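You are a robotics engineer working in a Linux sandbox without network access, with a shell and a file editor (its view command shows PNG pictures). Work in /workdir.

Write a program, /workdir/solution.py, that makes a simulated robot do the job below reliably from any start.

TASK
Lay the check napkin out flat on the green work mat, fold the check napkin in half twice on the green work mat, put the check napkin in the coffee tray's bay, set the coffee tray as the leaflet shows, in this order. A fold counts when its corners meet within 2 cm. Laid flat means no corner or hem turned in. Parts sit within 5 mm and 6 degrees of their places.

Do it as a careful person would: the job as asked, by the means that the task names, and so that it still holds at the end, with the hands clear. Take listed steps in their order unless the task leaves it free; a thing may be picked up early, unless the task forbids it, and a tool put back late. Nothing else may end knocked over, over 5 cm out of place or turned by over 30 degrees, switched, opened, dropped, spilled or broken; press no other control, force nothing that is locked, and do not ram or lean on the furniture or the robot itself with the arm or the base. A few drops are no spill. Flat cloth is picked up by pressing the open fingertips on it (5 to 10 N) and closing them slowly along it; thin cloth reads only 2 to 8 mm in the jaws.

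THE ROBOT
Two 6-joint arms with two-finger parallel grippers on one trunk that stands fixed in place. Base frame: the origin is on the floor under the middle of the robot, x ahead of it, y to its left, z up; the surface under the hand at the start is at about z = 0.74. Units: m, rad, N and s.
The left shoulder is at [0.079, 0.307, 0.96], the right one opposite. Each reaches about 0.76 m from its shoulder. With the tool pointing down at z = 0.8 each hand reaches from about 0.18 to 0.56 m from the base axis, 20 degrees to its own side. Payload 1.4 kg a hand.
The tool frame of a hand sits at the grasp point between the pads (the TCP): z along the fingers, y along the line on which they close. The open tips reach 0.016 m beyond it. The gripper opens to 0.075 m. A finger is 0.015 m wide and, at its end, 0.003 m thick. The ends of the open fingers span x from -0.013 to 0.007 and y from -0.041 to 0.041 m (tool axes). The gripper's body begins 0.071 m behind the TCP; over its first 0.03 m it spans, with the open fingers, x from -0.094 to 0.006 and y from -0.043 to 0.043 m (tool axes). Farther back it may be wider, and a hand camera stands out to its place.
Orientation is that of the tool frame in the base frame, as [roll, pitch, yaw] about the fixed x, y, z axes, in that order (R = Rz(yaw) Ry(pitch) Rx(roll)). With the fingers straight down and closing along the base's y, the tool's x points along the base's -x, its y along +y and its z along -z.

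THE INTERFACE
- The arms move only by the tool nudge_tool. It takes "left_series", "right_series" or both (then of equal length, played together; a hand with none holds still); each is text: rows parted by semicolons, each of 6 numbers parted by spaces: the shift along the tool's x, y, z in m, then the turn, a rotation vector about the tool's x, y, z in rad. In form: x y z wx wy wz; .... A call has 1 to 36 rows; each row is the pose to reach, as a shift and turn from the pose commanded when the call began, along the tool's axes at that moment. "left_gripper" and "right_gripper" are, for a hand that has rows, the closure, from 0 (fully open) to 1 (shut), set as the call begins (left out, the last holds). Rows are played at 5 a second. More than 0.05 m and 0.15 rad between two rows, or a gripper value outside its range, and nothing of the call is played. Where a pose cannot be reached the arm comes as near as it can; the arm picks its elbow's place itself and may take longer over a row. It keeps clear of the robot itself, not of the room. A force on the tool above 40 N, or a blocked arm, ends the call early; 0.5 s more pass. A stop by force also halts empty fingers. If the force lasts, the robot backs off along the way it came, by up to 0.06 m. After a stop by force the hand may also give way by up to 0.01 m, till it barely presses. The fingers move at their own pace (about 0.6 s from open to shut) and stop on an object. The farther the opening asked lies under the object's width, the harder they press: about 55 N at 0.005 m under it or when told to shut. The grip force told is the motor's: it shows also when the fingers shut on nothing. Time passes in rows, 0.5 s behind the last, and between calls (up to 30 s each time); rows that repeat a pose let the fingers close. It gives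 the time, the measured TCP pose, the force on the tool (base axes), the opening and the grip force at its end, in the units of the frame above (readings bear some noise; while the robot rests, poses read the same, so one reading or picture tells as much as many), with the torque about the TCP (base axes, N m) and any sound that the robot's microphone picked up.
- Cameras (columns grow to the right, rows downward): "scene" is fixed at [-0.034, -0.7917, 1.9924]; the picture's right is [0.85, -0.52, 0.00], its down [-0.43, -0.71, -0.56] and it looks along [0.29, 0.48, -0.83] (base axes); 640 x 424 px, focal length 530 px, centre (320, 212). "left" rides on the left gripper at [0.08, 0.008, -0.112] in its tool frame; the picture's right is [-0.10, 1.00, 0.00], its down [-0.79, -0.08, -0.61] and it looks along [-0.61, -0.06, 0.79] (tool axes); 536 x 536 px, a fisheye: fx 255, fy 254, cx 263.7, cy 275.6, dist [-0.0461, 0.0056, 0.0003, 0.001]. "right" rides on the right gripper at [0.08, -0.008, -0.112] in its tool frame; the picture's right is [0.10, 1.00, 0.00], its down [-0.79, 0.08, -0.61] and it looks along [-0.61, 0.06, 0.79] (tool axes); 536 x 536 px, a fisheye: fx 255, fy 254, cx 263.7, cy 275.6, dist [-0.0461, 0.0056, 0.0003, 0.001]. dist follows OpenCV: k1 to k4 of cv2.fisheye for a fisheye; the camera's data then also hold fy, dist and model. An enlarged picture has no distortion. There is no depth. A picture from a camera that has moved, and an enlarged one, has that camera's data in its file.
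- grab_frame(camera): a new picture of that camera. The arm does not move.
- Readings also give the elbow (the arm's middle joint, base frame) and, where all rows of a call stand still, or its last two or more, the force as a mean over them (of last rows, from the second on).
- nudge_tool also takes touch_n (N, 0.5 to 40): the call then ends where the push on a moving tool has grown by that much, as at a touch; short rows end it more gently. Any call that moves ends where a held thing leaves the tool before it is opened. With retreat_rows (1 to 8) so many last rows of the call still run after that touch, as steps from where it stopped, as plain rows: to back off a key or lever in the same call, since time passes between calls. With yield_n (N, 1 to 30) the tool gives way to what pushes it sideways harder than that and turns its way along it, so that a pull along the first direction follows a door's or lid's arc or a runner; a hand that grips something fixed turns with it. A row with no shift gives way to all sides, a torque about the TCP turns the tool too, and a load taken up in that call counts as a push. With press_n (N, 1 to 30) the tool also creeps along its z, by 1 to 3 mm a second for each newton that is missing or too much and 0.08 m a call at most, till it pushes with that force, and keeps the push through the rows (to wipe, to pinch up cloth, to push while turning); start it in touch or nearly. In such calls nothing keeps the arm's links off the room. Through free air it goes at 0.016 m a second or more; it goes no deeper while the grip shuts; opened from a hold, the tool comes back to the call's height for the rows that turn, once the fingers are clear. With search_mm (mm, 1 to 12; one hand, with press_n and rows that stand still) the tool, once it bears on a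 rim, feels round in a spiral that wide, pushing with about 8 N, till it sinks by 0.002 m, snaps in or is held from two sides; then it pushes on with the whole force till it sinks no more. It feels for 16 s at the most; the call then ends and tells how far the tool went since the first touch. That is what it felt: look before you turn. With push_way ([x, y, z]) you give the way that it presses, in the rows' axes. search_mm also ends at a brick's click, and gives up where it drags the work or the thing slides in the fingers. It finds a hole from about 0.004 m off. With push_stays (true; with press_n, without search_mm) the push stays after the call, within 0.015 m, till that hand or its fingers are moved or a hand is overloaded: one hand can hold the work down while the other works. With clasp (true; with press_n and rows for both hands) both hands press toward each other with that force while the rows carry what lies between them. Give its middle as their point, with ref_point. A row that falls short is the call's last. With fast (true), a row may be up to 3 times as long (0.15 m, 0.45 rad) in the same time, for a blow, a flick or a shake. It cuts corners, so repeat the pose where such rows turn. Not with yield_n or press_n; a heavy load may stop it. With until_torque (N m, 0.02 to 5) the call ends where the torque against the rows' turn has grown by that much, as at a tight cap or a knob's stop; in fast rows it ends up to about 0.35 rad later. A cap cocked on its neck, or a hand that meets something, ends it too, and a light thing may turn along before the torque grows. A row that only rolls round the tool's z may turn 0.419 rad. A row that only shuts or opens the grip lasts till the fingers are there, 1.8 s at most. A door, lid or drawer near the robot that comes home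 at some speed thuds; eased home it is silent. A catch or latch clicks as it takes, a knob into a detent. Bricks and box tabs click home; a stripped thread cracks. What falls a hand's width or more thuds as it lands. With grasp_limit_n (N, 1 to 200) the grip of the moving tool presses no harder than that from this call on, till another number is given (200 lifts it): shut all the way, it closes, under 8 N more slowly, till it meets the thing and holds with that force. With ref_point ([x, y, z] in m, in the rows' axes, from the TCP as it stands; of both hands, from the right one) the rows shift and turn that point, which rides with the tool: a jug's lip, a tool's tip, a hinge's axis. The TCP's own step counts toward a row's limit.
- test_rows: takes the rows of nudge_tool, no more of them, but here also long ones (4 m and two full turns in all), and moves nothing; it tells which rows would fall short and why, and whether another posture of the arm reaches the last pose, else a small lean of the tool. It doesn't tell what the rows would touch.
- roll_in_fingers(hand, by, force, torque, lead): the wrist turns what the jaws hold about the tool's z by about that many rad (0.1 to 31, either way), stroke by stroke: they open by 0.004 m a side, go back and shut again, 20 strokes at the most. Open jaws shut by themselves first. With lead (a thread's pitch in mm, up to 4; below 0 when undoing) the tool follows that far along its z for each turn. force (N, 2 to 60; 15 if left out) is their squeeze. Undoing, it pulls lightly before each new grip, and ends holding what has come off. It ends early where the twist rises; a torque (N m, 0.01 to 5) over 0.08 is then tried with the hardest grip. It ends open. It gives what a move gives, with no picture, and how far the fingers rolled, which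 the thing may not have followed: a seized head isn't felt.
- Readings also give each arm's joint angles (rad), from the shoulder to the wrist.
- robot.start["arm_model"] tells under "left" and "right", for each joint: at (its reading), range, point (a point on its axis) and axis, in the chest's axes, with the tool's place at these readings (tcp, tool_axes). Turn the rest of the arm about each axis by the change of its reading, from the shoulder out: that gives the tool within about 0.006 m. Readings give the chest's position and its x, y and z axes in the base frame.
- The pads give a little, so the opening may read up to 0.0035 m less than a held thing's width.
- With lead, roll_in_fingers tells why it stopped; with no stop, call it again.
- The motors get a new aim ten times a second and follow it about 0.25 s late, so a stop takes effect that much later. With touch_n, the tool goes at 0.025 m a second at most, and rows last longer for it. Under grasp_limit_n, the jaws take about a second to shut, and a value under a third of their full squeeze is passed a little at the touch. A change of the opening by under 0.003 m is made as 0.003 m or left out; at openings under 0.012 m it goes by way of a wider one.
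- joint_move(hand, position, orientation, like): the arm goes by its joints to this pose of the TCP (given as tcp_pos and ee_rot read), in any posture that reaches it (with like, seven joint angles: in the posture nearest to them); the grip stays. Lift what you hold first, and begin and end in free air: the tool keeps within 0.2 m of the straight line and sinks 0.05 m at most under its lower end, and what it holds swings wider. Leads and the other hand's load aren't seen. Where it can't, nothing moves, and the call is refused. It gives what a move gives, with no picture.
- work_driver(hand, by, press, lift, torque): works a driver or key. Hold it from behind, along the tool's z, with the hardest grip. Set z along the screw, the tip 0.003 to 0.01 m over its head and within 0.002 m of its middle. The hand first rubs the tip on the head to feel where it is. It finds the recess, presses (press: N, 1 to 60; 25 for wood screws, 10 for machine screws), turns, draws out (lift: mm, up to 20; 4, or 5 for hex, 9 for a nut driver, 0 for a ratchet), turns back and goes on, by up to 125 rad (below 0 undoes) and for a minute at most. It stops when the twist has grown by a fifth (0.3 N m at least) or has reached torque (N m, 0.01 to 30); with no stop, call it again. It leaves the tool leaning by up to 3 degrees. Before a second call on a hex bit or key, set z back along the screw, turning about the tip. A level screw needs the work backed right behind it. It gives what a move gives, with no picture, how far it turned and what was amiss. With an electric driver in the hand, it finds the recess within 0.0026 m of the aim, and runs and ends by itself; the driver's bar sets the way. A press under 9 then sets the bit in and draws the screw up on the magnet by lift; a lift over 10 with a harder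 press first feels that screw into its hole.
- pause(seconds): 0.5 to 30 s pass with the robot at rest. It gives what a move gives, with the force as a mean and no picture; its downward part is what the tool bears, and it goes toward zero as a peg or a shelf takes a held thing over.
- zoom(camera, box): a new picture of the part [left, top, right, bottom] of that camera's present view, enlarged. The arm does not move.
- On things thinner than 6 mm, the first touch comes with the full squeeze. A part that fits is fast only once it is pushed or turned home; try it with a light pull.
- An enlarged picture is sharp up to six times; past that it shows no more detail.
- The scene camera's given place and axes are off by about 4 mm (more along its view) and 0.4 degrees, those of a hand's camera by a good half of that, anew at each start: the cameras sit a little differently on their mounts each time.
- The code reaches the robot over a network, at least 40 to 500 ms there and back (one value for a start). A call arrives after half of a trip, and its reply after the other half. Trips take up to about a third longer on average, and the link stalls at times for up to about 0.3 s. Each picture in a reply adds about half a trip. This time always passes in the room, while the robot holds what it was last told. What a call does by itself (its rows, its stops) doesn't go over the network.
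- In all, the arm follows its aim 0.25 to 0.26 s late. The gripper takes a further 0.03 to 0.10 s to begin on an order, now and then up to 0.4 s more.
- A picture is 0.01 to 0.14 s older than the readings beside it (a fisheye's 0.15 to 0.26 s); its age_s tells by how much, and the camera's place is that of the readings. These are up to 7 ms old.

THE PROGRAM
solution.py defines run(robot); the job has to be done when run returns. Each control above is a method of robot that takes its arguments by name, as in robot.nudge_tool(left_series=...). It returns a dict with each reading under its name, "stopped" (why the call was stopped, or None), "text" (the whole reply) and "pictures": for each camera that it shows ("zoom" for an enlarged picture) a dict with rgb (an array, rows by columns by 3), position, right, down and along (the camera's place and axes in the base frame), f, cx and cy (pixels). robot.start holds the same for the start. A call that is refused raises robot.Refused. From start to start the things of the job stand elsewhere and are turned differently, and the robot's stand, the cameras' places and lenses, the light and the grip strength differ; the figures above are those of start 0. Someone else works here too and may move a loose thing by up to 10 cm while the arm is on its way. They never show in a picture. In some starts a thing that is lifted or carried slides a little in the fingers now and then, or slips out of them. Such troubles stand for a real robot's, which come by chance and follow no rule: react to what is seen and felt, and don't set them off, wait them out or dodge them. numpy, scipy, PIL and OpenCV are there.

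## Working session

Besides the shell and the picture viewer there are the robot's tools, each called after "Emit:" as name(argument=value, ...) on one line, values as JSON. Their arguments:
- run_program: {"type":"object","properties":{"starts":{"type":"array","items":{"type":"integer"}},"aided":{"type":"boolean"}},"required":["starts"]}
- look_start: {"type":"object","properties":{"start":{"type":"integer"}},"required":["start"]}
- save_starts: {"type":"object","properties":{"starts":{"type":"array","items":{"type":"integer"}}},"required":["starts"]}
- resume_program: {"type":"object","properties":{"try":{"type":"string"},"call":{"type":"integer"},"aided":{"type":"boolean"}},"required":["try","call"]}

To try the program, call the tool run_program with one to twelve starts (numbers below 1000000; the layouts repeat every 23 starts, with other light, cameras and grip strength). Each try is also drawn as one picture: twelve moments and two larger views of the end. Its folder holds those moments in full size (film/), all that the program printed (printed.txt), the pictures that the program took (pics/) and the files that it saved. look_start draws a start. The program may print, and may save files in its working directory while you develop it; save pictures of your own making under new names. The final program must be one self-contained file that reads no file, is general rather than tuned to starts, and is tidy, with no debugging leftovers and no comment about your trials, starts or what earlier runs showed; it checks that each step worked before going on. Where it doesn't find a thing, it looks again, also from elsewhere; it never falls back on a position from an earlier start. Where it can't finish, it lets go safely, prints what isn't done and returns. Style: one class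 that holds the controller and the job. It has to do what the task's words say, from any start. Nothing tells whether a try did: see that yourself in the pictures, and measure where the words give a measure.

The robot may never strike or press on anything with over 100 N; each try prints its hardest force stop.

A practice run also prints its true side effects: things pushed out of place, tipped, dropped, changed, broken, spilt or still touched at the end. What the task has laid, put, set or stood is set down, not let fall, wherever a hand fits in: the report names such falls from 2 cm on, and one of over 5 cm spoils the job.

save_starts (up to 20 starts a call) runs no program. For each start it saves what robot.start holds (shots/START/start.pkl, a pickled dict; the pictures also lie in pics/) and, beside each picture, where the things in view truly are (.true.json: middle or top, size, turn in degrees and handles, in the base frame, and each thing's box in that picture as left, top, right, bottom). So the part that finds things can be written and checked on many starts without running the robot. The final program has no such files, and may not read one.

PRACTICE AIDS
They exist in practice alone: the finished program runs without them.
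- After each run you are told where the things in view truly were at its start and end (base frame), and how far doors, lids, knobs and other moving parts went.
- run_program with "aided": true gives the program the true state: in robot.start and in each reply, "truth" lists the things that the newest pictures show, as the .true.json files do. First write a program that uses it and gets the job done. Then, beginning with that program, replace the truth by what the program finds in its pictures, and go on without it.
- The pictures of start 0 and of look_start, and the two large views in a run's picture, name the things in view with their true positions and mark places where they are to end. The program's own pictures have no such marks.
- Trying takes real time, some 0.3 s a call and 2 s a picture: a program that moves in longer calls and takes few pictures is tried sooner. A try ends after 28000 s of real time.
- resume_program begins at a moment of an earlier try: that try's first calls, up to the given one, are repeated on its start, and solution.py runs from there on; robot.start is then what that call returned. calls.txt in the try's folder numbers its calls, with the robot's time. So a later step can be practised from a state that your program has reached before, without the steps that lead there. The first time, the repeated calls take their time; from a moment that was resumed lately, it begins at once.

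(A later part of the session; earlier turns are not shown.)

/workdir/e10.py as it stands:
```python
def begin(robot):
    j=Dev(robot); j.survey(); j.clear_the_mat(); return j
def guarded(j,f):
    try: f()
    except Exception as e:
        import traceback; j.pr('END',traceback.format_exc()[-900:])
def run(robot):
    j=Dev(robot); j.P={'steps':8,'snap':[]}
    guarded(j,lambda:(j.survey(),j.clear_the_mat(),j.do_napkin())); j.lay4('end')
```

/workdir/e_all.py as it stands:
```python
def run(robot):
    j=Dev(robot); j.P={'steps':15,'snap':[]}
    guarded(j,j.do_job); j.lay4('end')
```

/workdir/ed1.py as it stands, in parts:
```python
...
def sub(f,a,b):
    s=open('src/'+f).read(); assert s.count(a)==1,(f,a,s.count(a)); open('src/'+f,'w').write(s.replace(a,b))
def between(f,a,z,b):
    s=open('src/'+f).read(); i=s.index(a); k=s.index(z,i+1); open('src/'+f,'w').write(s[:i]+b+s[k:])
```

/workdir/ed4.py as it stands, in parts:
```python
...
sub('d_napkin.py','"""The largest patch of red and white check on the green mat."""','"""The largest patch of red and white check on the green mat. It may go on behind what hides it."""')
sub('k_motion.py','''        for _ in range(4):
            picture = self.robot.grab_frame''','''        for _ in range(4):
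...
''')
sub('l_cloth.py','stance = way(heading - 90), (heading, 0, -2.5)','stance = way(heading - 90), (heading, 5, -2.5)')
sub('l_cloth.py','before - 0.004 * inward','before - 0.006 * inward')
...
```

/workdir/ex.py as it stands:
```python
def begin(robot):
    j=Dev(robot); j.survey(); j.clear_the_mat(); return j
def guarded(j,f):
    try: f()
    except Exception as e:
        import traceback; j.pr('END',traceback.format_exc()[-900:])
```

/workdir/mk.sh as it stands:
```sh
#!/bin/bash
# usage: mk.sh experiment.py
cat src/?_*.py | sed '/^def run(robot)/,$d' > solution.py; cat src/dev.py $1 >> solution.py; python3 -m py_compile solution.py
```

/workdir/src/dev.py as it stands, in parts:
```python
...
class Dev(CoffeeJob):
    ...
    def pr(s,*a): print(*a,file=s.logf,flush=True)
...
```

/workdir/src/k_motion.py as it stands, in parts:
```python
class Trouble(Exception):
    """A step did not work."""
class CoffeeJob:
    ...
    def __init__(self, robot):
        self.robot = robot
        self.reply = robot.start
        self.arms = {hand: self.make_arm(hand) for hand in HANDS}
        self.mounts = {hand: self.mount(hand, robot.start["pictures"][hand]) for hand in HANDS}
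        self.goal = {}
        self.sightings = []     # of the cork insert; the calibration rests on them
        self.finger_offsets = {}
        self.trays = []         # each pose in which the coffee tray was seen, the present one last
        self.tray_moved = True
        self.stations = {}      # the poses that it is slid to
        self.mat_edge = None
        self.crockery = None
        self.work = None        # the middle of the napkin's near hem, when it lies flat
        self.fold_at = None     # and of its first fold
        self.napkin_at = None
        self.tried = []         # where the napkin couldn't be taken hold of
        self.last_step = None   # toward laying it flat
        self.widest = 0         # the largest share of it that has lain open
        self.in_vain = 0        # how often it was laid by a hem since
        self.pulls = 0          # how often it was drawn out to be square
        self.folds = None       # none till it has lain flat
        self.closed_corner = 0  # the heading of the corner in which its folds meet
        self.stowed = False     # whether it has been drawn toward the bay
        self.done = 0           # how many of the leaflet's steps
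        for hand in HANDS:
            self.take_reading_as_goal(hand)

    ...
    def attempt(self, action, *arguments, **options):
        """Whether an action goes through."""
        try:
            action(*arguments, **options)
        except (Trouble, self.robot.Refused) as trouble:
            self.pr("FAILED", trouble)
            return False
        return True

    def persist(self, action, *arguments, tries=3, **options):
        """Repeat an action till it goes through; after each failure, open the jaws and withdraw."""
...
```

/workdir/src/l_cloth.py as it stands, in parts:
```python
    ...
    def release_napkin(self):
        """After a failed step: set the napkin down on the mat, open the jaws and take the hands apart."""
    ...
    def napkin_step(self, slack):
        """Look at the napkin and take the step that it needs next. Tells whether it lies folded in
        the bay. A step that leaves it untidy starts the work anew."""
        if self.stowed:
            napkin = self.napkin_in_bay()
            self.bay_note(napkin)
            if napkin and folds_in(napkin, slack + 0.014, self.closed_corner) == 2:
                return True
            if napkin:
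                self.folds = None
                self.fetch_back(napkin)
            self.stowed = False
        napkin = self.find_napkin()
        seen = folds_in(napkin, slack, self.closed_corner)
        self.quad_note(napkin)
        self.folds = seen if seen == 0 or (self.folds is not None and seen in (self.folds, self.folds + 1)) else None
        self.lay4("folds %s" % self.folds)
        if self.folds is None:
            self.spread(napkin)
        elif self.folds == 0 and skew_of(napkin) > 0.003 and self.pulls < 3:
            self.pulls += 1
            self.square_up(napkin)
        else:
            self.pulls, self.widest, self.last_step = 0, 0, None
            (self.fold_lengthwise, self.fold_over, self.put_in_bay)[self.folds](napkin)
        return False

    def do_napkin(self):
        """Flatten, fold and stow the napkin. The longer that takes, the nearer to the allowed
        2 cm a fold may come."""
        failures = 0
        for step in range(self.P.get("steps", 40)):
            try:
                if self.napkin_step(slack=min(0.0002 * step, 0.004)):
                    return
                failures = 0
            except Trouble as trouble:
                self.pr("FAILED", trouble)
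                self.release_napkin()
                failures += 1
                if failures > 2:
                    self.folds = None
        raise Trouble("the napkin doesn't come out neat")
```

```bash
cd /workdir; cp -r src src_bak12; cat ed1.py; python3 - <<'E'
from ed1 import *
sub('l_cloth.py','''        """Look at the napkin and take the step that it needs next. Tells whether it lies folded in
        the bay. A step that leaves it untidy starts the work anew."""''','''        """Look at the napkin and take the step that it needs next. Where the last step has left it
        untidy, the work starts anew."""''')
sub('l_cloth.py','''== 2:
                return True
''','''== 2:
                self.put_away = True
                return
''')
sub('l_cloth.py','''[self.folds](napkin)
        return False
''','''[self.folds](napkin)
''')
between('l_cloth.py','''            try:
                if self.napkin_step''','''        raise Trouble("the napkin doesn't come out neat")''','''            if self.attempt(self.napkin_step, slack=min(0.0002 * step, 0.004)):
                failures = 0
            else:
                self.release_napkin()
                failures += 1
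            if self.put_away:
                return
            if failures > 2:
                self.folds = None
''')
sub('k_motion.py','''        self.done = 0 ''','''        self.put_away = False   # and has been seen to lie neatly in it
        self.done = 0 ''')
sub('k_motion.py','''        except (Trouble, self.robot.Refused) as trouble:
            self.pr("FAILED", trouble)
''','''        except Exception as trouble:
            print(f"A step failed: {trouble}")
            self.failed(trouble)
''')
E
cat >> src/dev.py <<'E'
def failed(j,e):
    import traceback
    j.pr('FAILED',e,'' if isinstance(e,Trouble) else 'BUG '+traceback.format_exc()[-900:])
Dev.failed=failed
E
tail -22 src/l_cloth.py; cat t74.py | head -60
```

```text
import re
def sub(f,a,b):
    s=open('src/'+f).read(); assert s.count(a)==1,(f,a,s.count(a)); open('src/'+f,'w').write(s.replace(a,b))
def between(f,a,z,b):
    s=open('src/'+f).read(); i=s.index(a); k=s.index(z,i+1); open('src/'+f,'w').write(s[:i]+b+s[k:])
        elif self.folds == 0 and skew_of(napkin) > 0.003 and self.pulls < 3:
            self.pulls += 1
            self.square_up(napkin)
        else:
            self.pulls, self.widest, self.last_step = 0, 0, None
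            (self.fold_lengthwise, self.fold_over, self.put_in_bay)[self.folds](napkin)

    def do_napkin(self):
        """Flatten, fold and stow the napkin. The longer that takes, the nearer to the allowed
        2 cm a fold may come."""
        failures = 0
        for step in range(self.P.get("steps", 40)):
            if self.attempt(self.napkin_step, slack=min(0.0002 * step, 0.004)):
                failures = 0
            else:
                self.release_napkin()
                failures += 1
            if self.put_away:
                return
            if failures > 2:
                self.folds = None
        raise Trouble("the napkin doesn't come out neat")
# dry run over all layouts: routes, carry, square_up
import sys,pickle
exec(open('solution.py').read())
from lib import loadview,things,thing,mont
class R:
    Refused=KeyError
    def __init__(s,st): s.start=pickle.load(open(f'shots/{st}/start.pkl','rb'))
ims=[]
def fake_napkin(c,half):
    places=grid(c,.29,CELL); mask=within(np.r_[c,0],half,places); rgb=np.random.rand(*mask.shape,3).astype(np.float32)*200
    return described(places,rgb,np.ones_like(mask),mask)
for st in range(23):
    j=Dev(R(st)); j.pr=lambda *a:None; T=things(st)
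    P=lambda n:A([*thing(T,n)['centre'][:2],wrap(thing(T,n)['yaw']+90)])
    j.trays=[P('coffee tray')]; j.crockery=P('crockery tray'); m=[x for x in T if 'mat' in x['name']]
    j.crockery[2]=(j.crockery[2]+90)%180-90
    sc=j.robot.start['pictures']['scene']; v={**sc,'camera':'scene','axes':A([sc[a] for a in('right','down','along')])}
    j.mat_edge=survey_mat([v],j.tray)[0]
    leans=[]
    def play(series,opening=None,**o):
        for h,q in series.items():
            j.arms[h].update(sent=q[-1]); (EL if h=='right' else LL).append(min(x[2] for x in q) if h=='right' else np.degrees(np.arccos(-forward(j.arms[h],A(q))[1][:,2,2])).max()); leans.append(np.degrees(np.arccos(-forward(j.arms[h],A(q))[1][:,2,2])).max() if h=='right' else 0)
    j.play=play; j.pose=lambda h:j.goal[h]; j.refined=lambda h,n,p,a=None:p; j.lay4=lambda t:0; EL=[]; LL=[]; j.holds_cloth=lambda h:True; j.settle=lambda *a,**k:0
    poses=[]; out=[]
    def slide(name,within=0):
        t=j.stations[name]; r=j.route_to(t); g=j.rim_grip([j.tray]+r); poses.extend(r); j.trays.append(t); out.append('%s %s %d'%(name[:2],g[0].round(2).tolist(),np.degrees(np.arccos(-g[1][2,2]))))
    j.slide_tray=slide; j.pinch=lambda n,g,*a,**k:j.move({h:standing(p,.012,*s) for h,(p,*s) in g.items()})
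    try:
        j.clear_the_mat(); leans.clear(); j.square_up(fake_napkin(j.work+[.164,0],(.165,.165))); out.append('sq %d'%max(leans)); EL.clear(); LL.clear(); pc=j.press_on_cloth; PE=[]; j.press_on_cloth=lambda *a,**k:(pc(*a,**k),PE.append(j.arms['right']['joints'][2])); j.fold_over(fake_napkin(j.fold_at+[.068,0],(.083,.168))); out.append('f2 y %.3f elbow %.2f/%.2f pin %d'%(j.fold_at[1],min(EL),min(PE),max(LL))); leans.clear(); j.closed_corner=135
        j.put_in_bay(fake_napkin(j.fold_at+[.082,-.082],(.083,.083))); out.append('carry %d'%max(leans))
        j.shut_on_cloth=lambda h:0; j.fetch_back(fake_napkin(placed(j.tray,[BAY,0]),(.083,.083)))
        for n in('square','beside','square','home'): slide(n)
    except Trouble as e: out.append('TROUBLE %s'%e)
    print(st,'%.3f'%j.mat_edge,j.stations['home'].round(2),*out)
    pl=grid((.55,-.35),(.45,.65),.004); im=np.ascontiguousarray(from_above(v,pl,TABLE)[::-1,::-1,::-1]).astype(np.uint8)
    for p in poses[::2]+[j.stations['aside']]:
        c=placed(p,TRAY_HALF*A([[1,1],[1,-1],[-1,-1],[-1,1]])); cv2.polylines(im,[np.rint((pl[-1,-1]-c)[:,::-1]/.004).astype(np.int32)],True,(0,0,255) if p is j.stations['aside'] else (0,255,255),1)
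    ims.append(im)
mont(ims,5,'v/a.png',.95,[str(i) for i in range(23)])
```

```bash
cd /workdir; sed -i "s/'steps':15/'steps':16/" e_all.py; cat ex.py e_all.py > e10.py; ./mk.sh e10.py; timeout 500 python3 t74.py 2>&1 | tail -3
```

```text
20 0.258 [ 0.54 -0.32  2.  ] as [-0.06, -0.12] 0 sq 30 f2 y -0.084 elbow 0.65/0.94 pin 45 carry 6 sq [-0.11, -0.12] 0 be [-0.21, 0.0] 0 sq [-0.21, 0.0] 0 ho [-0.06, 0.12] 0
21 0.273 [ 0.51 -0.1  -1.  ] as [-0.06, -0.12] 0 sq 35 f2 y -0.084 elbow 0.64/0.94 pin 45 carry 6 sq [-0.11, -0.12] 0 be [-0.21, 0.0] 0 sq [-0.21, 0.0] 0 ho [-0.11, -0.12] 0
22 0.268 [  0.53  -0.28 -11.  ] as [-0.06, -0.12] 0 sq 30 f2 y -0.084 elbow 0.64/0.94 pin 45 carry 6 sq [-0.11, -0.12] 0 be [-0.21, 0.0] 0 sq [-0.21, 0.0] 0 ho [-0.06, 0.12] 0
```

Emit:
run_program(starts=[60,61,62,63,64,65,66,67,68,69], aided=true)

```text
start 60: the program ran to its end; ended at 713 s after 484 calls; force stops 0; side effects: none; picture: runs/112_start60/film.png
truly, at the start (base frame, m): check napkin middle [0.531, 0.035, 0.763], its own corners [[0.57, 0.163, 0.743], [0.539, 0.046, 0.74], [0.422, -0.06, 0.741], [0.577, 0.026, 0.751]], 20% lying open; coffee tray's bay top [0.512, -0.258, 0.746], turned -87.0 degrees; coffee tray middle [0.607, -0.253, 0.75], turned -87.0 degrees; blue coffee beaker middle [0.39, 0.456, 0.771], turned -92.0 degrees; blue coffee beaker middle [0.471, 0.367, 0.771], turned -92.0 degrees; cream pourer middle [0.556, 0.364, 0.778], turned -92.0 degrees; small tumbler middle [0.559, 0.449, 0.782], turned -92.0 degrees; small tumbler middle [0.641, 0.36, 0.782], turned -92.0 degrees; yellow sugar pot middle [0.475, 0.452, 0.77], turned -92.0 degrees; sugar pot lid middle [0.386, 0.371, 0.759], turned -92.0 degrees; crockery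 tray middle [0.515, 0.408, 0.746], turned -92.0 degrees
truly, at the end (base frame, m): check napkin middle [0.514, -0.253, 0.749], its own corners [[0.451, -0.153, 0.751], [0.452, -0.152, 0.747], [0.446, -0.171, 0.747], [0.445, -0.178, 0.746]], 27% lying open; green work mat top [0.57, 0.05, 0.74], turned 0.0 degrees; coffee tray's bay top [0.504, -0.257, 0.746], turned -89.0 degrees; coffee tray middle [0.599, -0.255, 0.75], turned -89.0 degrees; blue coffee beaker middle [0.665, -0.329, 0.772], turned 132.0 degrees; blue coffee beaker middle [0.662, -0.179, 0.772], turned 139.0 degrees; cream pourer middle [0.663, -0.255, 0.779], turned 156.0 degrees; small tumbler middle [0.755, -0.327, 0.783], turned 151.0 degrees; small tumbler middle [0.752, -0.178, 0.783], turned 136.0 degrees; yellow sugar pot middle [0.754, -0.252, 0.771], turned 146.0 degrees; sugar pot lid middle [0.754, -0.252, 0.803], turned -106.0 degrees; crockery tray middle [0.515, 0.408, 0.746], turned -92.0 degrees
A step failed: the lid has moved
The job is done.

start 61: the program ran to its end; ended at 820 s after 555 calls; force stops 0; side effects: none; picture: runs/112_start61/film.png
truly, at the start (base frame, m): check napkin middle [0.48, 0.036, 0.766], its own corners [[0.518, 0.162, 0.743], [0.489, 0.046, 0.74], [0.376, -0.054, 0.741], [0.523, 0.02, 0.746]], 20% lying open; coffee tray's bay top [0.532, -0.157, 0.746], turned -91.0 degrees; coffee tray middle [0.627, -0.158, 0.75], turned -91.0 degrees; blue coffee beaker middle [0.339, 0.444, 0.771], turned -90.0 degrees; blue coffee beaker middle [0.423, 0.359, 0.771], turned -90.0 degrees; cream pourer middle [0.508, 0.358, 0.778], turned -90.0 degrees; small tumbler middle [0.509, 0.443, 0.782], turned -90.0 degrees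; small tumbler middle [0.593, 0.357, 0.782], turned -90.0 degrees; yellow sugar pot middle [0.424, 0.444, 0.77], turned -90.0 degrees; sugar pot lid middle [0.338, 0.359, 0.759], turned -90.0 degrees; crockery tray middle [0.466, 0.401, 0.746], turned -90.0 degrees
truly, at the end (base frame, m): check napkin middle [0.521, -0.156, 0.749], its own corners [[0.439, -0.083, 0.754], [0.44, -0.08, 0.754], [0.438, -0.078, 0.748], [0.438, -0.082, 0.747]], 25% lying open; green work mat top [0.52, 0.05, 0.74], turned 0.0 degrees; coffee tray's bay top [0.526, -0.156, 0.746], turned -89.0 degrees; coffee tray middle [0.621, -0.155, 0.75], turned -89.0 degrees; blue coffee beaker middle [0.688, -0.228, 0.772], turned 128.0 degrees; blue coffee beaker middle [0.685, -0.078, 0.772], turned 135.0 degrees; cream pourer middle [0.686, -0.152, 0.779], turned 174.0 degrees; small tumbler middle [0.775, -0.076, 0.783], turned 145.0 degrees; small tumbler middle [0.777, -0.226, 0.783], turned 160.0 degrees; yellow sugar pot middle [0.776, -0.151, 0.771], turned 143.0 degrees; sugar pot lid middle [0.775, -0.15, 0.803], turned 152.0 degrees; crockery tray middle [0.466, 0.401, 0.746], turned -90.0 degrees
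A step failed: a pinch came up empty
A step failed: the tumbler has moved
The job is done.

start 62: the program ran to its end; ended at 766 s after 514 calls; force stops 0; side effects: none; picture: runs/112_start62/film.png
truly, at the start (base frame, m): check napkin middle [0.477, 0.085, 0.762], its own corners [[0.518, 0.211, 0.743], [0.489, 0.096, 0.74], [0.371, -0.001, 0.744], [0.523, 0.08, 0.769]], 20% lying open; coffee tray's bay top [0.459, -0.135, 0.746], turned -91.0 degrees; coffee tray middle [0.554, -0.137, 0.75], turned -91.0 degrees; blue coffee beaker middle [0.366, 0.507, 0.771], turned -98.0 degrees; blue coffee beaker middle [0.438, 0.411, 0.771], turned -98.0 degrees; cream pourer middle [0.522, 0.399, 0.778], turned -98.0 degrees; small tumbler middle [0.534, 0.484, 0.782], turned -98.0 degrees; small tumbler middle [0.607, 0.388, 0.782], turned -98.0 degrees; yellow sugar pot middle [0.45, 0.495, 0.77], turned -98.0 degrees; sugar pot lid middle [0.354, 0.423, 0.759], turned -98.0 degrees; crockery tray middle [0.486, 0.447, 0.746], turned -98.0 degrees
truly, at the end (base frame, m): check napkin middle [0.327, 0.056, 0.747], its own corners [[0.36, 0.0, 0.765], [0.236, -0.015, 0.745], [0.476, -0.004, 0.747], [0.392, 0.263, 0.742]], 35% lying open; green work mat top [0.52, 0.1, 0.74], turned 0.0 degrees; coffee tray's bay top [0.453, -0.134, 0.746], turned -89.0 degrees; coffee tray middle [0.548, -0.133, 0.75], turned -89.0 degrees; blue coffee beaker middle [0.366, 0.507, 0.771], turned -98.0 degrees; blue coffee beaker middle [0.438, 0.411, 0.771], turned -98.0 degrees; cream pourer middle [0.522, 0.399, 0.778], turned -98.0 degrees; small tumbler middle [0.534, 0.484, 0.782], turned -98.0 degrees; small tumbler middle [0.607,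 0.388, 0.782], turned -98.0 degrees; yellow sugar pot middle [0.45, 0.495, 0.77], turned -98.0 degrees; sugar pot lid middle [0.354, 0.423, 0.759], turned -98.0 degrees; crockery tray middle [0.486, 0.447, 0.746], turned -98.0 degrees
A step failed: the napkin has moved
A step failed: the napkin has moved
A step failed: the napkin doesn't come out neat
Not done: fold the napkin and put it in the bay; set the coffee tray

start 63: the program ran to its end; ended at 933 s after 498 calls; force stops 0; side effects: none; picture: runs/112_start63/film.png
truly, at the start (base frame, m): check napkin middle [0.47, -0.014, 0.759], its own corners [[0.5, 0.118, 0.741], [0.49, -0.004, 0.74], [0.372, -0.095, 0.749], [0.499, -0.02, 0.778]], 22% lying open; coffee tray's bay top [0.519, -0.213, 0.746], turned -89.0 degrees; coffee tray middle [0.614, -0.212, 0.75], turned -89.0 degrees; blue coffee beaker middle [0.322, 0.309, 0.771], turned -86.0 degrees; blue coffee beaker middle [0.412, 0.23, 0.771], turned -86.0 degrees; cream pourer middle [0.497, 0.235, 0.778], turned -86.0 degrees; small tumbler middle [0.491, 0.32, 0.782], turned -86.0 degrees; small tumbler middle [0.581, 0.24, 0.782], turned -86.0 degrees; yellow sugar pot middle [0.407, 0.315, 0.77], turned -86.0 degrees; sugar pot lid middle [0.327, 0.225, 0.759], turned -86.0 degrees; crockery tray middle [0.452, 0.275, 0.746], turned -86.0 degrees
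truly, at the end (base frame, m): check napkin middle [0.511, -0.21, 0.75], its own corners [[0.431, -0.128, 0.752], [0.43, -0.13, 0.748], [0.428, -0.13, 0.747], [0.431, -0.139, 0.751]], 24% lying open; green work mat top [0.52, 0.0, 0.74], turned 0.0 degrees; coffee tray's bay top [0.515, -0.21, 0.746], turned -88.0 degrees; coffee tray middle [0.61, -0.207, 0.75], turned -88.0 degrees; blue coffee beaker middle [0.322, 0.309, 0.771], turned -86.0 degrees; blue coffee beaker middle [0.412, 0.23, 0.771], turned -86.0 degrees; cream pourer middle [0.497, 0.235, 0.778], turned -86.0 degrees; small tumbler middle [0.491, 0.32, 0.782], turned -86.0 degrees; small tumbler middle [0.581, 0.24, 0.782], turned -86.0 degrees; yellow sugar pot middle [0.407, 0.315, 0.77], turned -86.0 degrees; sugar pot lid middle [0.327, 0.225, 0.759], turned -86.0 degrees; crockery tray middle [0.452, 0.275, 0.746], turned -86.0 degrees
A step failed: the napkin doesn't come out neat
Not done: fold the napkin and put it in the bay; set the coffee tray

start 64: the program ran to its end; ended at 805 s after 502 calls; force stops 0; side effects: none; picture: runs/112_start64/film.png
truly, at the start (base frame, m): check napkin middle [0.531, -0.015, 0.763], its own corners [[0.57, 0.113, 0.743], [0.539, -0.004, 0.74], [0.422, -0.11, 0.741], [0.577, -0.024, 0.751]], 20% lying open; coffee tray's bay top [0.478, -0.317, 0.746], turned -90.0 degrees; coffee tray middle [0.573, -0.318, 0.75], turned -90.0 degrees; blue coffee beaker middle [0.378, 0.388, 0.771], turned -88.0 degrees; blue coffee beaker middle [0.466, 0.306, 0.771], turned -88.0 degrees; cream pourer middle [0.55, 0.309, 0.778], turned -88.0 degrees; small tumbler middle [0.547, 0.394, 0.782], turned -88.0 degrees; small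 tumbler middle [0.635, 0.312, 0.782], turned -88.0 degrees; yellow sugar pot middle [0.463, 0.391, 0.77], turned -88.0 degrees; sugar pot lid middle [0.381, 0.303, 0.759], turned -88.0 degrees; crockery tray middle [0.506, 0.35, 0.746], turned -88.0 degrees
truly, at the end (base frame, m): check napkin middle [0.467, -0.317, 0.749], its own corners [[0.395, -0.237, 0.759], [0.404, -0.239, 0.754], [0.395, -0.229, 0.748], [0.395, -0.233, 0.747]], 26% lying open; green work mat top [0.57, 0.0, 0.74], turned 0.0 degrees; coffee tray's bay top [0.467, -0.322, 0.746], turned -93.0 degrees; coffee tray middle [0.562, -0.327, 0.75], turned -93.0 degrees; blue coffee beaker middle [0.622, -0.405, 0.772], turned 135.0 degrees; blue coffee beaker middle [0.631, -0.255, 0.772], turned 142.0 degrees; cream pourer middle [0.626, -0.33, 0.779], turned 149.0 degrees; small tumbler middle [0.713, -0.412, 0.783], turned 152.0 degrees; small tumbler middle [0.72, -0.261, 0.783], turned 174.0 degrees; yellow sugar pot middle [0.717, -0.337, 0.771], turned 145.0 degrees; sugar pot lid middle [0.717, -0.336, 0.803], turned 160.0 degrees; crockery tray middle [0.507, 0.35, 0.746], turned -88.0 degrees
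The job is done.

start 65: the program ran to its end; ended at 850 s after 476 calls; force stops 0; side effects: none; picture: runs/112_start65/film.png
truly, at the start (base frame, m): check napkin middle [0.481, 0.035, 0.763], its own corners [[0.52, 0.163, 0.743], [0.489, 0.046, 0.74], [0.372, -0.06, 0.741], [0.527, 0.026, 0.751]], 20% lying open; coffee tray's bay top [0.449, -0.318, 0.746], turned -87.0 degrees; coffee tray middle [0.544, -0.313, 0.75], turned -87.0 degrees; blue coffee beaker middle [0.341, 0.409, 0.771], turned -86.0 degrees; blue coffee beaker middle [0.431, 0.329, 0.771], turned -86.0 degrees; cream pourer middle [0.516, 0.335, 0.778], turned -86.0 degrees; small tumbler middle [0.511, 0.42, 0.782], turned -86.0 degrees; small tumbler middle [0.601, 0.34, 0.782], turned -86.0 degrees; yellow sugar pot middle [0.426, 0.414, 0.77], turned -86.0 degrees; sugar pot lid middle [0.347, 0.324, 0.759], turned -86.0 degrees; crockery tray middle [0.471, 0.375, 0.746], turned -86.0 degrees
truly, at the end (base frame, m): check napkin middle [0.449, -0.321, 0.749], its own corners [[0.372, -0.245, 0.754], [0.38, -0.241, 0.756], [0.369, -0.239, 0.747], [0.371, -0.245, 0.747]], 26% lying open; green work mat top [0.52, 0.05, 0.74], turned 0.0 degrees; coffee tray's bay top [0.446, -0.315, 0.746], turned -89.0 degrees; coffee tray middle [0.541, -0.314, 0.75], turned -89.0 degrees; blue coffee beaker middle [0.607, -0.387, 0.772], turned 136.0 degrees; blue coffee beaker middle [0.605, -0.237, 0.772], turned 142.0 degrees; cream pourer middle [0.606, -0.312, 0.779], turned 169.0 degrees; small tumbler middle [0.695, -0.236, 0.783], turned 146.0 degrees; small tumbler middle [0.697, -0.387, 0.783], turned 164.0 degrees; yellow sugar pot middle [0.697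, -0.31, 0.771], turned 78.0 degrees; sugar pot lid middle [0.697, -0.31, 0.803], turned 161.0 degrees; crockery tray middle [0.471, 0.375, 0.746], turned -86.0 degrees
The job is done.

start 66: the program ran to its end; ended at 846 s after 507 calls; force stops 0; side effects: none; picture: runs/112_start66/film.png
truly, at the start (base frame, m): check napkin middle [0.481, -0.015, 0.763], its own corners [[0.52, 0.113, 0.743], [0.489, -0.004, 0.74], [0.372, -0.11, 0.741], [0.527, -0.024, 0.751]], 20% lying open; green work mat top [0.52, 0.0, 0.74], turned 0.0 degrees; coffee tray's bay top [0.441, -0.325, 0.746], turned -88.0 degrees; coffee tray middle [0.536, -0.321, 0.75], turned -88.0 degrees; blue coffee beaker middle [0.334, 0.34, 0.771], turned -87.0 degrees; blue coffee beaker middle [0.424, 0.26, 0.771], turned -87.0 degrees; cream pourer middle [0.509, 0.265, 0.778], turned -87.0 degrees; small tumbler middle [0.504, 0.35, 0.782], turned -87.0 degrees; small tumbler middle [0.594, 0.27, 0.782], turned -87.0 degrees; yellow sugar pot middle [0.419, 0.345, 0.77], turned -87.0 degrees; sugar pot lid middle [0.339, 0.256, 0.759], turned -87.0 degrees; crockery tray middle [0.464, 0.305, 0.746], turned -87.0 degrees
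truly, at the end (base frame, m): check napkin middle [0.436, -0.333, 0.749], its own corners [[0.355, -0.258, 0.752], [0.356, -0.252, 0.753], [0.358, -0.249, 0.747], [0.357, -0.257, 0.747]], 26% lying open; green work mat top [0.52, 0.0, 0.74], turned 0.0 degrees; coffee tray's bay top [0.435, -0.331, 0.746], turned -89.0 degrees; coffee tray middle [0.53, -0.33, 0.75], turned -89.0 degrees; blue coffee beaker middle [0.596, -0.404, 0.772], turned 141.0 degrees; blue coffee beaker middle [0.594, -0.253, 0.772], turned 152.0 degrees; cream pourer middle [0.595, -0.328, 0.779], turned 179.0 degrees; small tumbler middle [0.687, -0.402, 0.783], turned 146.0 degrees; small tumbler middle [0.684, -0.253, 0.783], turned 152.0 degrees; yellow sugar pot middle [0.685, -0.327, 0.771], turned 85.0 degrees; sugar pot lid middle [0.684, -0.328, 0.803], turned 163.0 degrees; crockery tray middle [0.464, 0.305, 0.746], turned -87.0 degrees
A step failed: the tumbler has moved
The job is done.

start 67: the program ran to its end; ended at 738 s after 443 calls; force stops 0; side effects: none; picture: runs/112_start67/film.png
truly, at the start (base frame, m): check napkin middle [0.48, 0.084, 0.764], its own corners [[0.519, 0.213, 0.743], [0.489, 0.096, 0.74], [0.37, -0.002, 0.747], [0.528, 0.073, 0.758]], 21% lying open; coffee tray's bay top [0.413, -0.095, 0.746], turned -91.0 degrees; coffee tray middle [0.508, -0.097, 0.75], turned -91.0 degrees; blue coffee beaker middle [0.346, 0.502, 0.771], turned -87.0 degrees; blue coffee beaker middle [0.435, 0.422, 0.771], turned -87.0 degrees; cream pourer middle [0.52, 0.426, 0.778], turned -87.0 degrees; small tumbler middle [0.516, 0.511, 0.782], turned -87.0 degrees; small tumbler middle [0.605, 0.431, 0.782], turned -87.0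 degrees; yellow sugar pot middle [0.431, 0.507, 0.77], turned -87.0 degrees; sugar pot lid middle [0.351, 0.417, 0.759], turned -87.0 degrees; crockery tray middle [0.476, 0.466, 0.746], turned -87.0 degrees
truly, at the end (base frame, m): check napkin middle [0.411, -0.101, 0.749], its own corners [[0.333, -0.026, 0.757], [0.33, -0.019, 0.748], [0.334, -0.021, 0.747], [0.333, -0.025, 0.747]], 26% lying open; green work mat top [0.52, 0.1, 0.74], turned 0.0 degrees; coffee tray's bay top [0.416, -0.097, 0.746], turned -92.0 degrees; coffee tray middle [0.511, -0.1, 0.75], turned -92.0 degrees; blue coffee beaker middle [0.573, -0.177, 0.772], turned 121.0 degrees; blue coffee beaker middle [0.578, -0.027, 0.772], turned 126.0 degrees; cream pourer middle [0.576, -0.101, 0.779], turned 156.0 degrees; small tumbler middle [0.668, -0.03, 0.783], turned 139.0 degrees; small tumbler middle [0.663, -0.18, 0.783], turned 153.0 degrees; yellow sugar pot middle [0.666, -0.105, 0.771], turned 135.0 degrees; sugar pot lid middle [0.665, -0.105, 0.803], turned 142.0 degrees; crockery tray middle [0.476, 0.466, 0.746], turned -87.0 degrees
A step failed: the tumbler has moved
The job is done.

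start 68: the program ran to its end; ended at 844 s after 535 calls; force stops 0; side effects: none; picture: runs/112_start68/film.png
truly, at the start (base frame, m): check napkin middle [0.481, 0.035, 0.763], its own corners [[0.52, 0.163, 0.743], [0.489, 0.046, 0.74], [0.372, -0.06, 0.741], [0.527, 0.026, 0.751]], 20% lying open; coffee tray's bay top [0.441, -0.267, 0.746], turned -101.0 degrees; coffee tray middle [0.534, -0.285, 0.75], turned -101.0 degrees; blue coffee beaker middle [0.354, 0.42, 0.771], turned -87.0 degrees; blue coffee beaker middle [0.444, 0.34, 0.771], turned -87.0 degrees; cream pourer middle [0.529, 0.345, 0.778], turned -87.0 degrees; small tumbler middle [0.524, 0.43, 0.782], turned -87.0 degrees; small tumbler middle [0.614, 0.35, 0.782], turned -87.0 degrees; yellow sugar pot middle [0.439, 0.425, 0.77], turned -87.0 degrees; sugar pot lid middle [0.359, 0.335, 0.759], turned -87.0 degrees; crockery tray middle [0.484, 0.385, 0.746], turned -87.0 degrees
truly, at the end (base frame, m): check napkin middle [0.451, -0.275, 0.749], its own corners [[0.405, -0.167, 0.752], [0.404, -0.168, 0.752], [0.404, -0.178, 0.747], [0.4, -0.185, 0.746]], 26% lying open; green work mat top [0.52, 0.05, 0.74], turned 0.0 degrees; coffee tray's bay top [0.444, -0.272, 0.746], turned -102.0 degrees; coffee tray middle [0.537, -0.292, 0.75], turned -102.0 degrees; blue coffee beaker middle [0.584, -0.379, 0.772], turned 123.0 degrees; blue coffee beaker middle [0.616, -0.233, 0.772], turned 127.0 degrees; cream pourer middle [0.601, -0.306, 0.779], turned 145.0 degrees; small tumbler middle [0.672, -0.399, 0.783], turned 140.0 degrees; small tumbler middle [0.704, -0.252, 0.783], turned 115.0 degrees; yellow sugar pot middle [0.688, -0.325, 0.771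], turned 134.0 degrees; sugar pot lid middle [0.687, -0.325, 0.803], turned 145.0 degrees; crockery tray middle [0.484, 0.385, 0.746], turned -87.0 degrees
A step failed: the pot doesn't go into its place
The job is done.

start 69: the program ran to its end; ended at 842 s after 532 calls; force stops 0; side effects: none; picture: runs/112_start69/film.png
truly, at the start (base frame, m): check napkin middle [0.481, -0.065, 0.763], its own corners [[0.52, 0.063, 0.743], [0.489, -0.054, 0.74], [0.372, -0.16, 0.741], [0.527, -0.074, 0.751]], 20% lying open; coffee tray's bay top [0.476, -0.371, 0.746], turned -75.0 degrees; coffee tray middle [0.567, -0.346, 0.75], turned -75.0 degrees; blue coffee beaker middle [0.34, 0.325, 0.771], turned -94.0 degrees; blue coffee beaker middle [0.419, 0.234, 0.771], turned -94.0 degrees; cream pourer middle [0.504, 0.229, 0.778], turned -94.0 degrees; small tumbler middle [0.51, 0.313, 0.782], turned -94.0 degrees; small tumbler middle [0.589, 0.223, 0.782], turned -94.0 degrees; yellow sugar pot middle [0.425, 0.319, 0.77], turned -94.0 degrees; sugar pot lid middle [0.335, 0.24, 0.759], turned -94.0 degrees; crockery tray middle [0.465, 0.274, 0.746], turned -94.0 degrees
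truly, at the end (base frame, m): check napkin middle [0.478, -0.363, 0.749], its own corners [[0.385, -0.291, 0.747], [0.392, -0.302, 0.749], [0.399, -0.283, 0.752], [0.385, -0.294, 0.749]], 26% lying open; green work mat top [0.52, -0.05, 0.74], turned 0.0 degrees; coffee tray's bay top [0.468, -0.37, 0.746], turned -77.0 degrees; coffee tray middle [0.561, -0.349, 0.75], turned -77.0 degrees; blue coffee beaker middle [0.641, -0.408, 0.772], turned 145.0 degrees; blue coffee beaker middle [0.608, -0.26, 0.772], turned 160.0 degrees; cream pourer middle [0.624, -0.335, 0.779], turned 117.0 degrees; small tumbler middle [0.729, -0.387, 0.783], turned 159.0 degrees; small tumbler middle [0.696, -0.242, 0.783], turned 158.0 degrees; yellow sugar pot middle [0.712, -0.313, 0.771], turned 92.0 degrees; sugar pot lid middle [0.711, -0.313, 0.803], turned 169.0 degrees; crockery tray middle [0.465, 0.274, 0.746], turned -94.0 degrees
The job is done.
```

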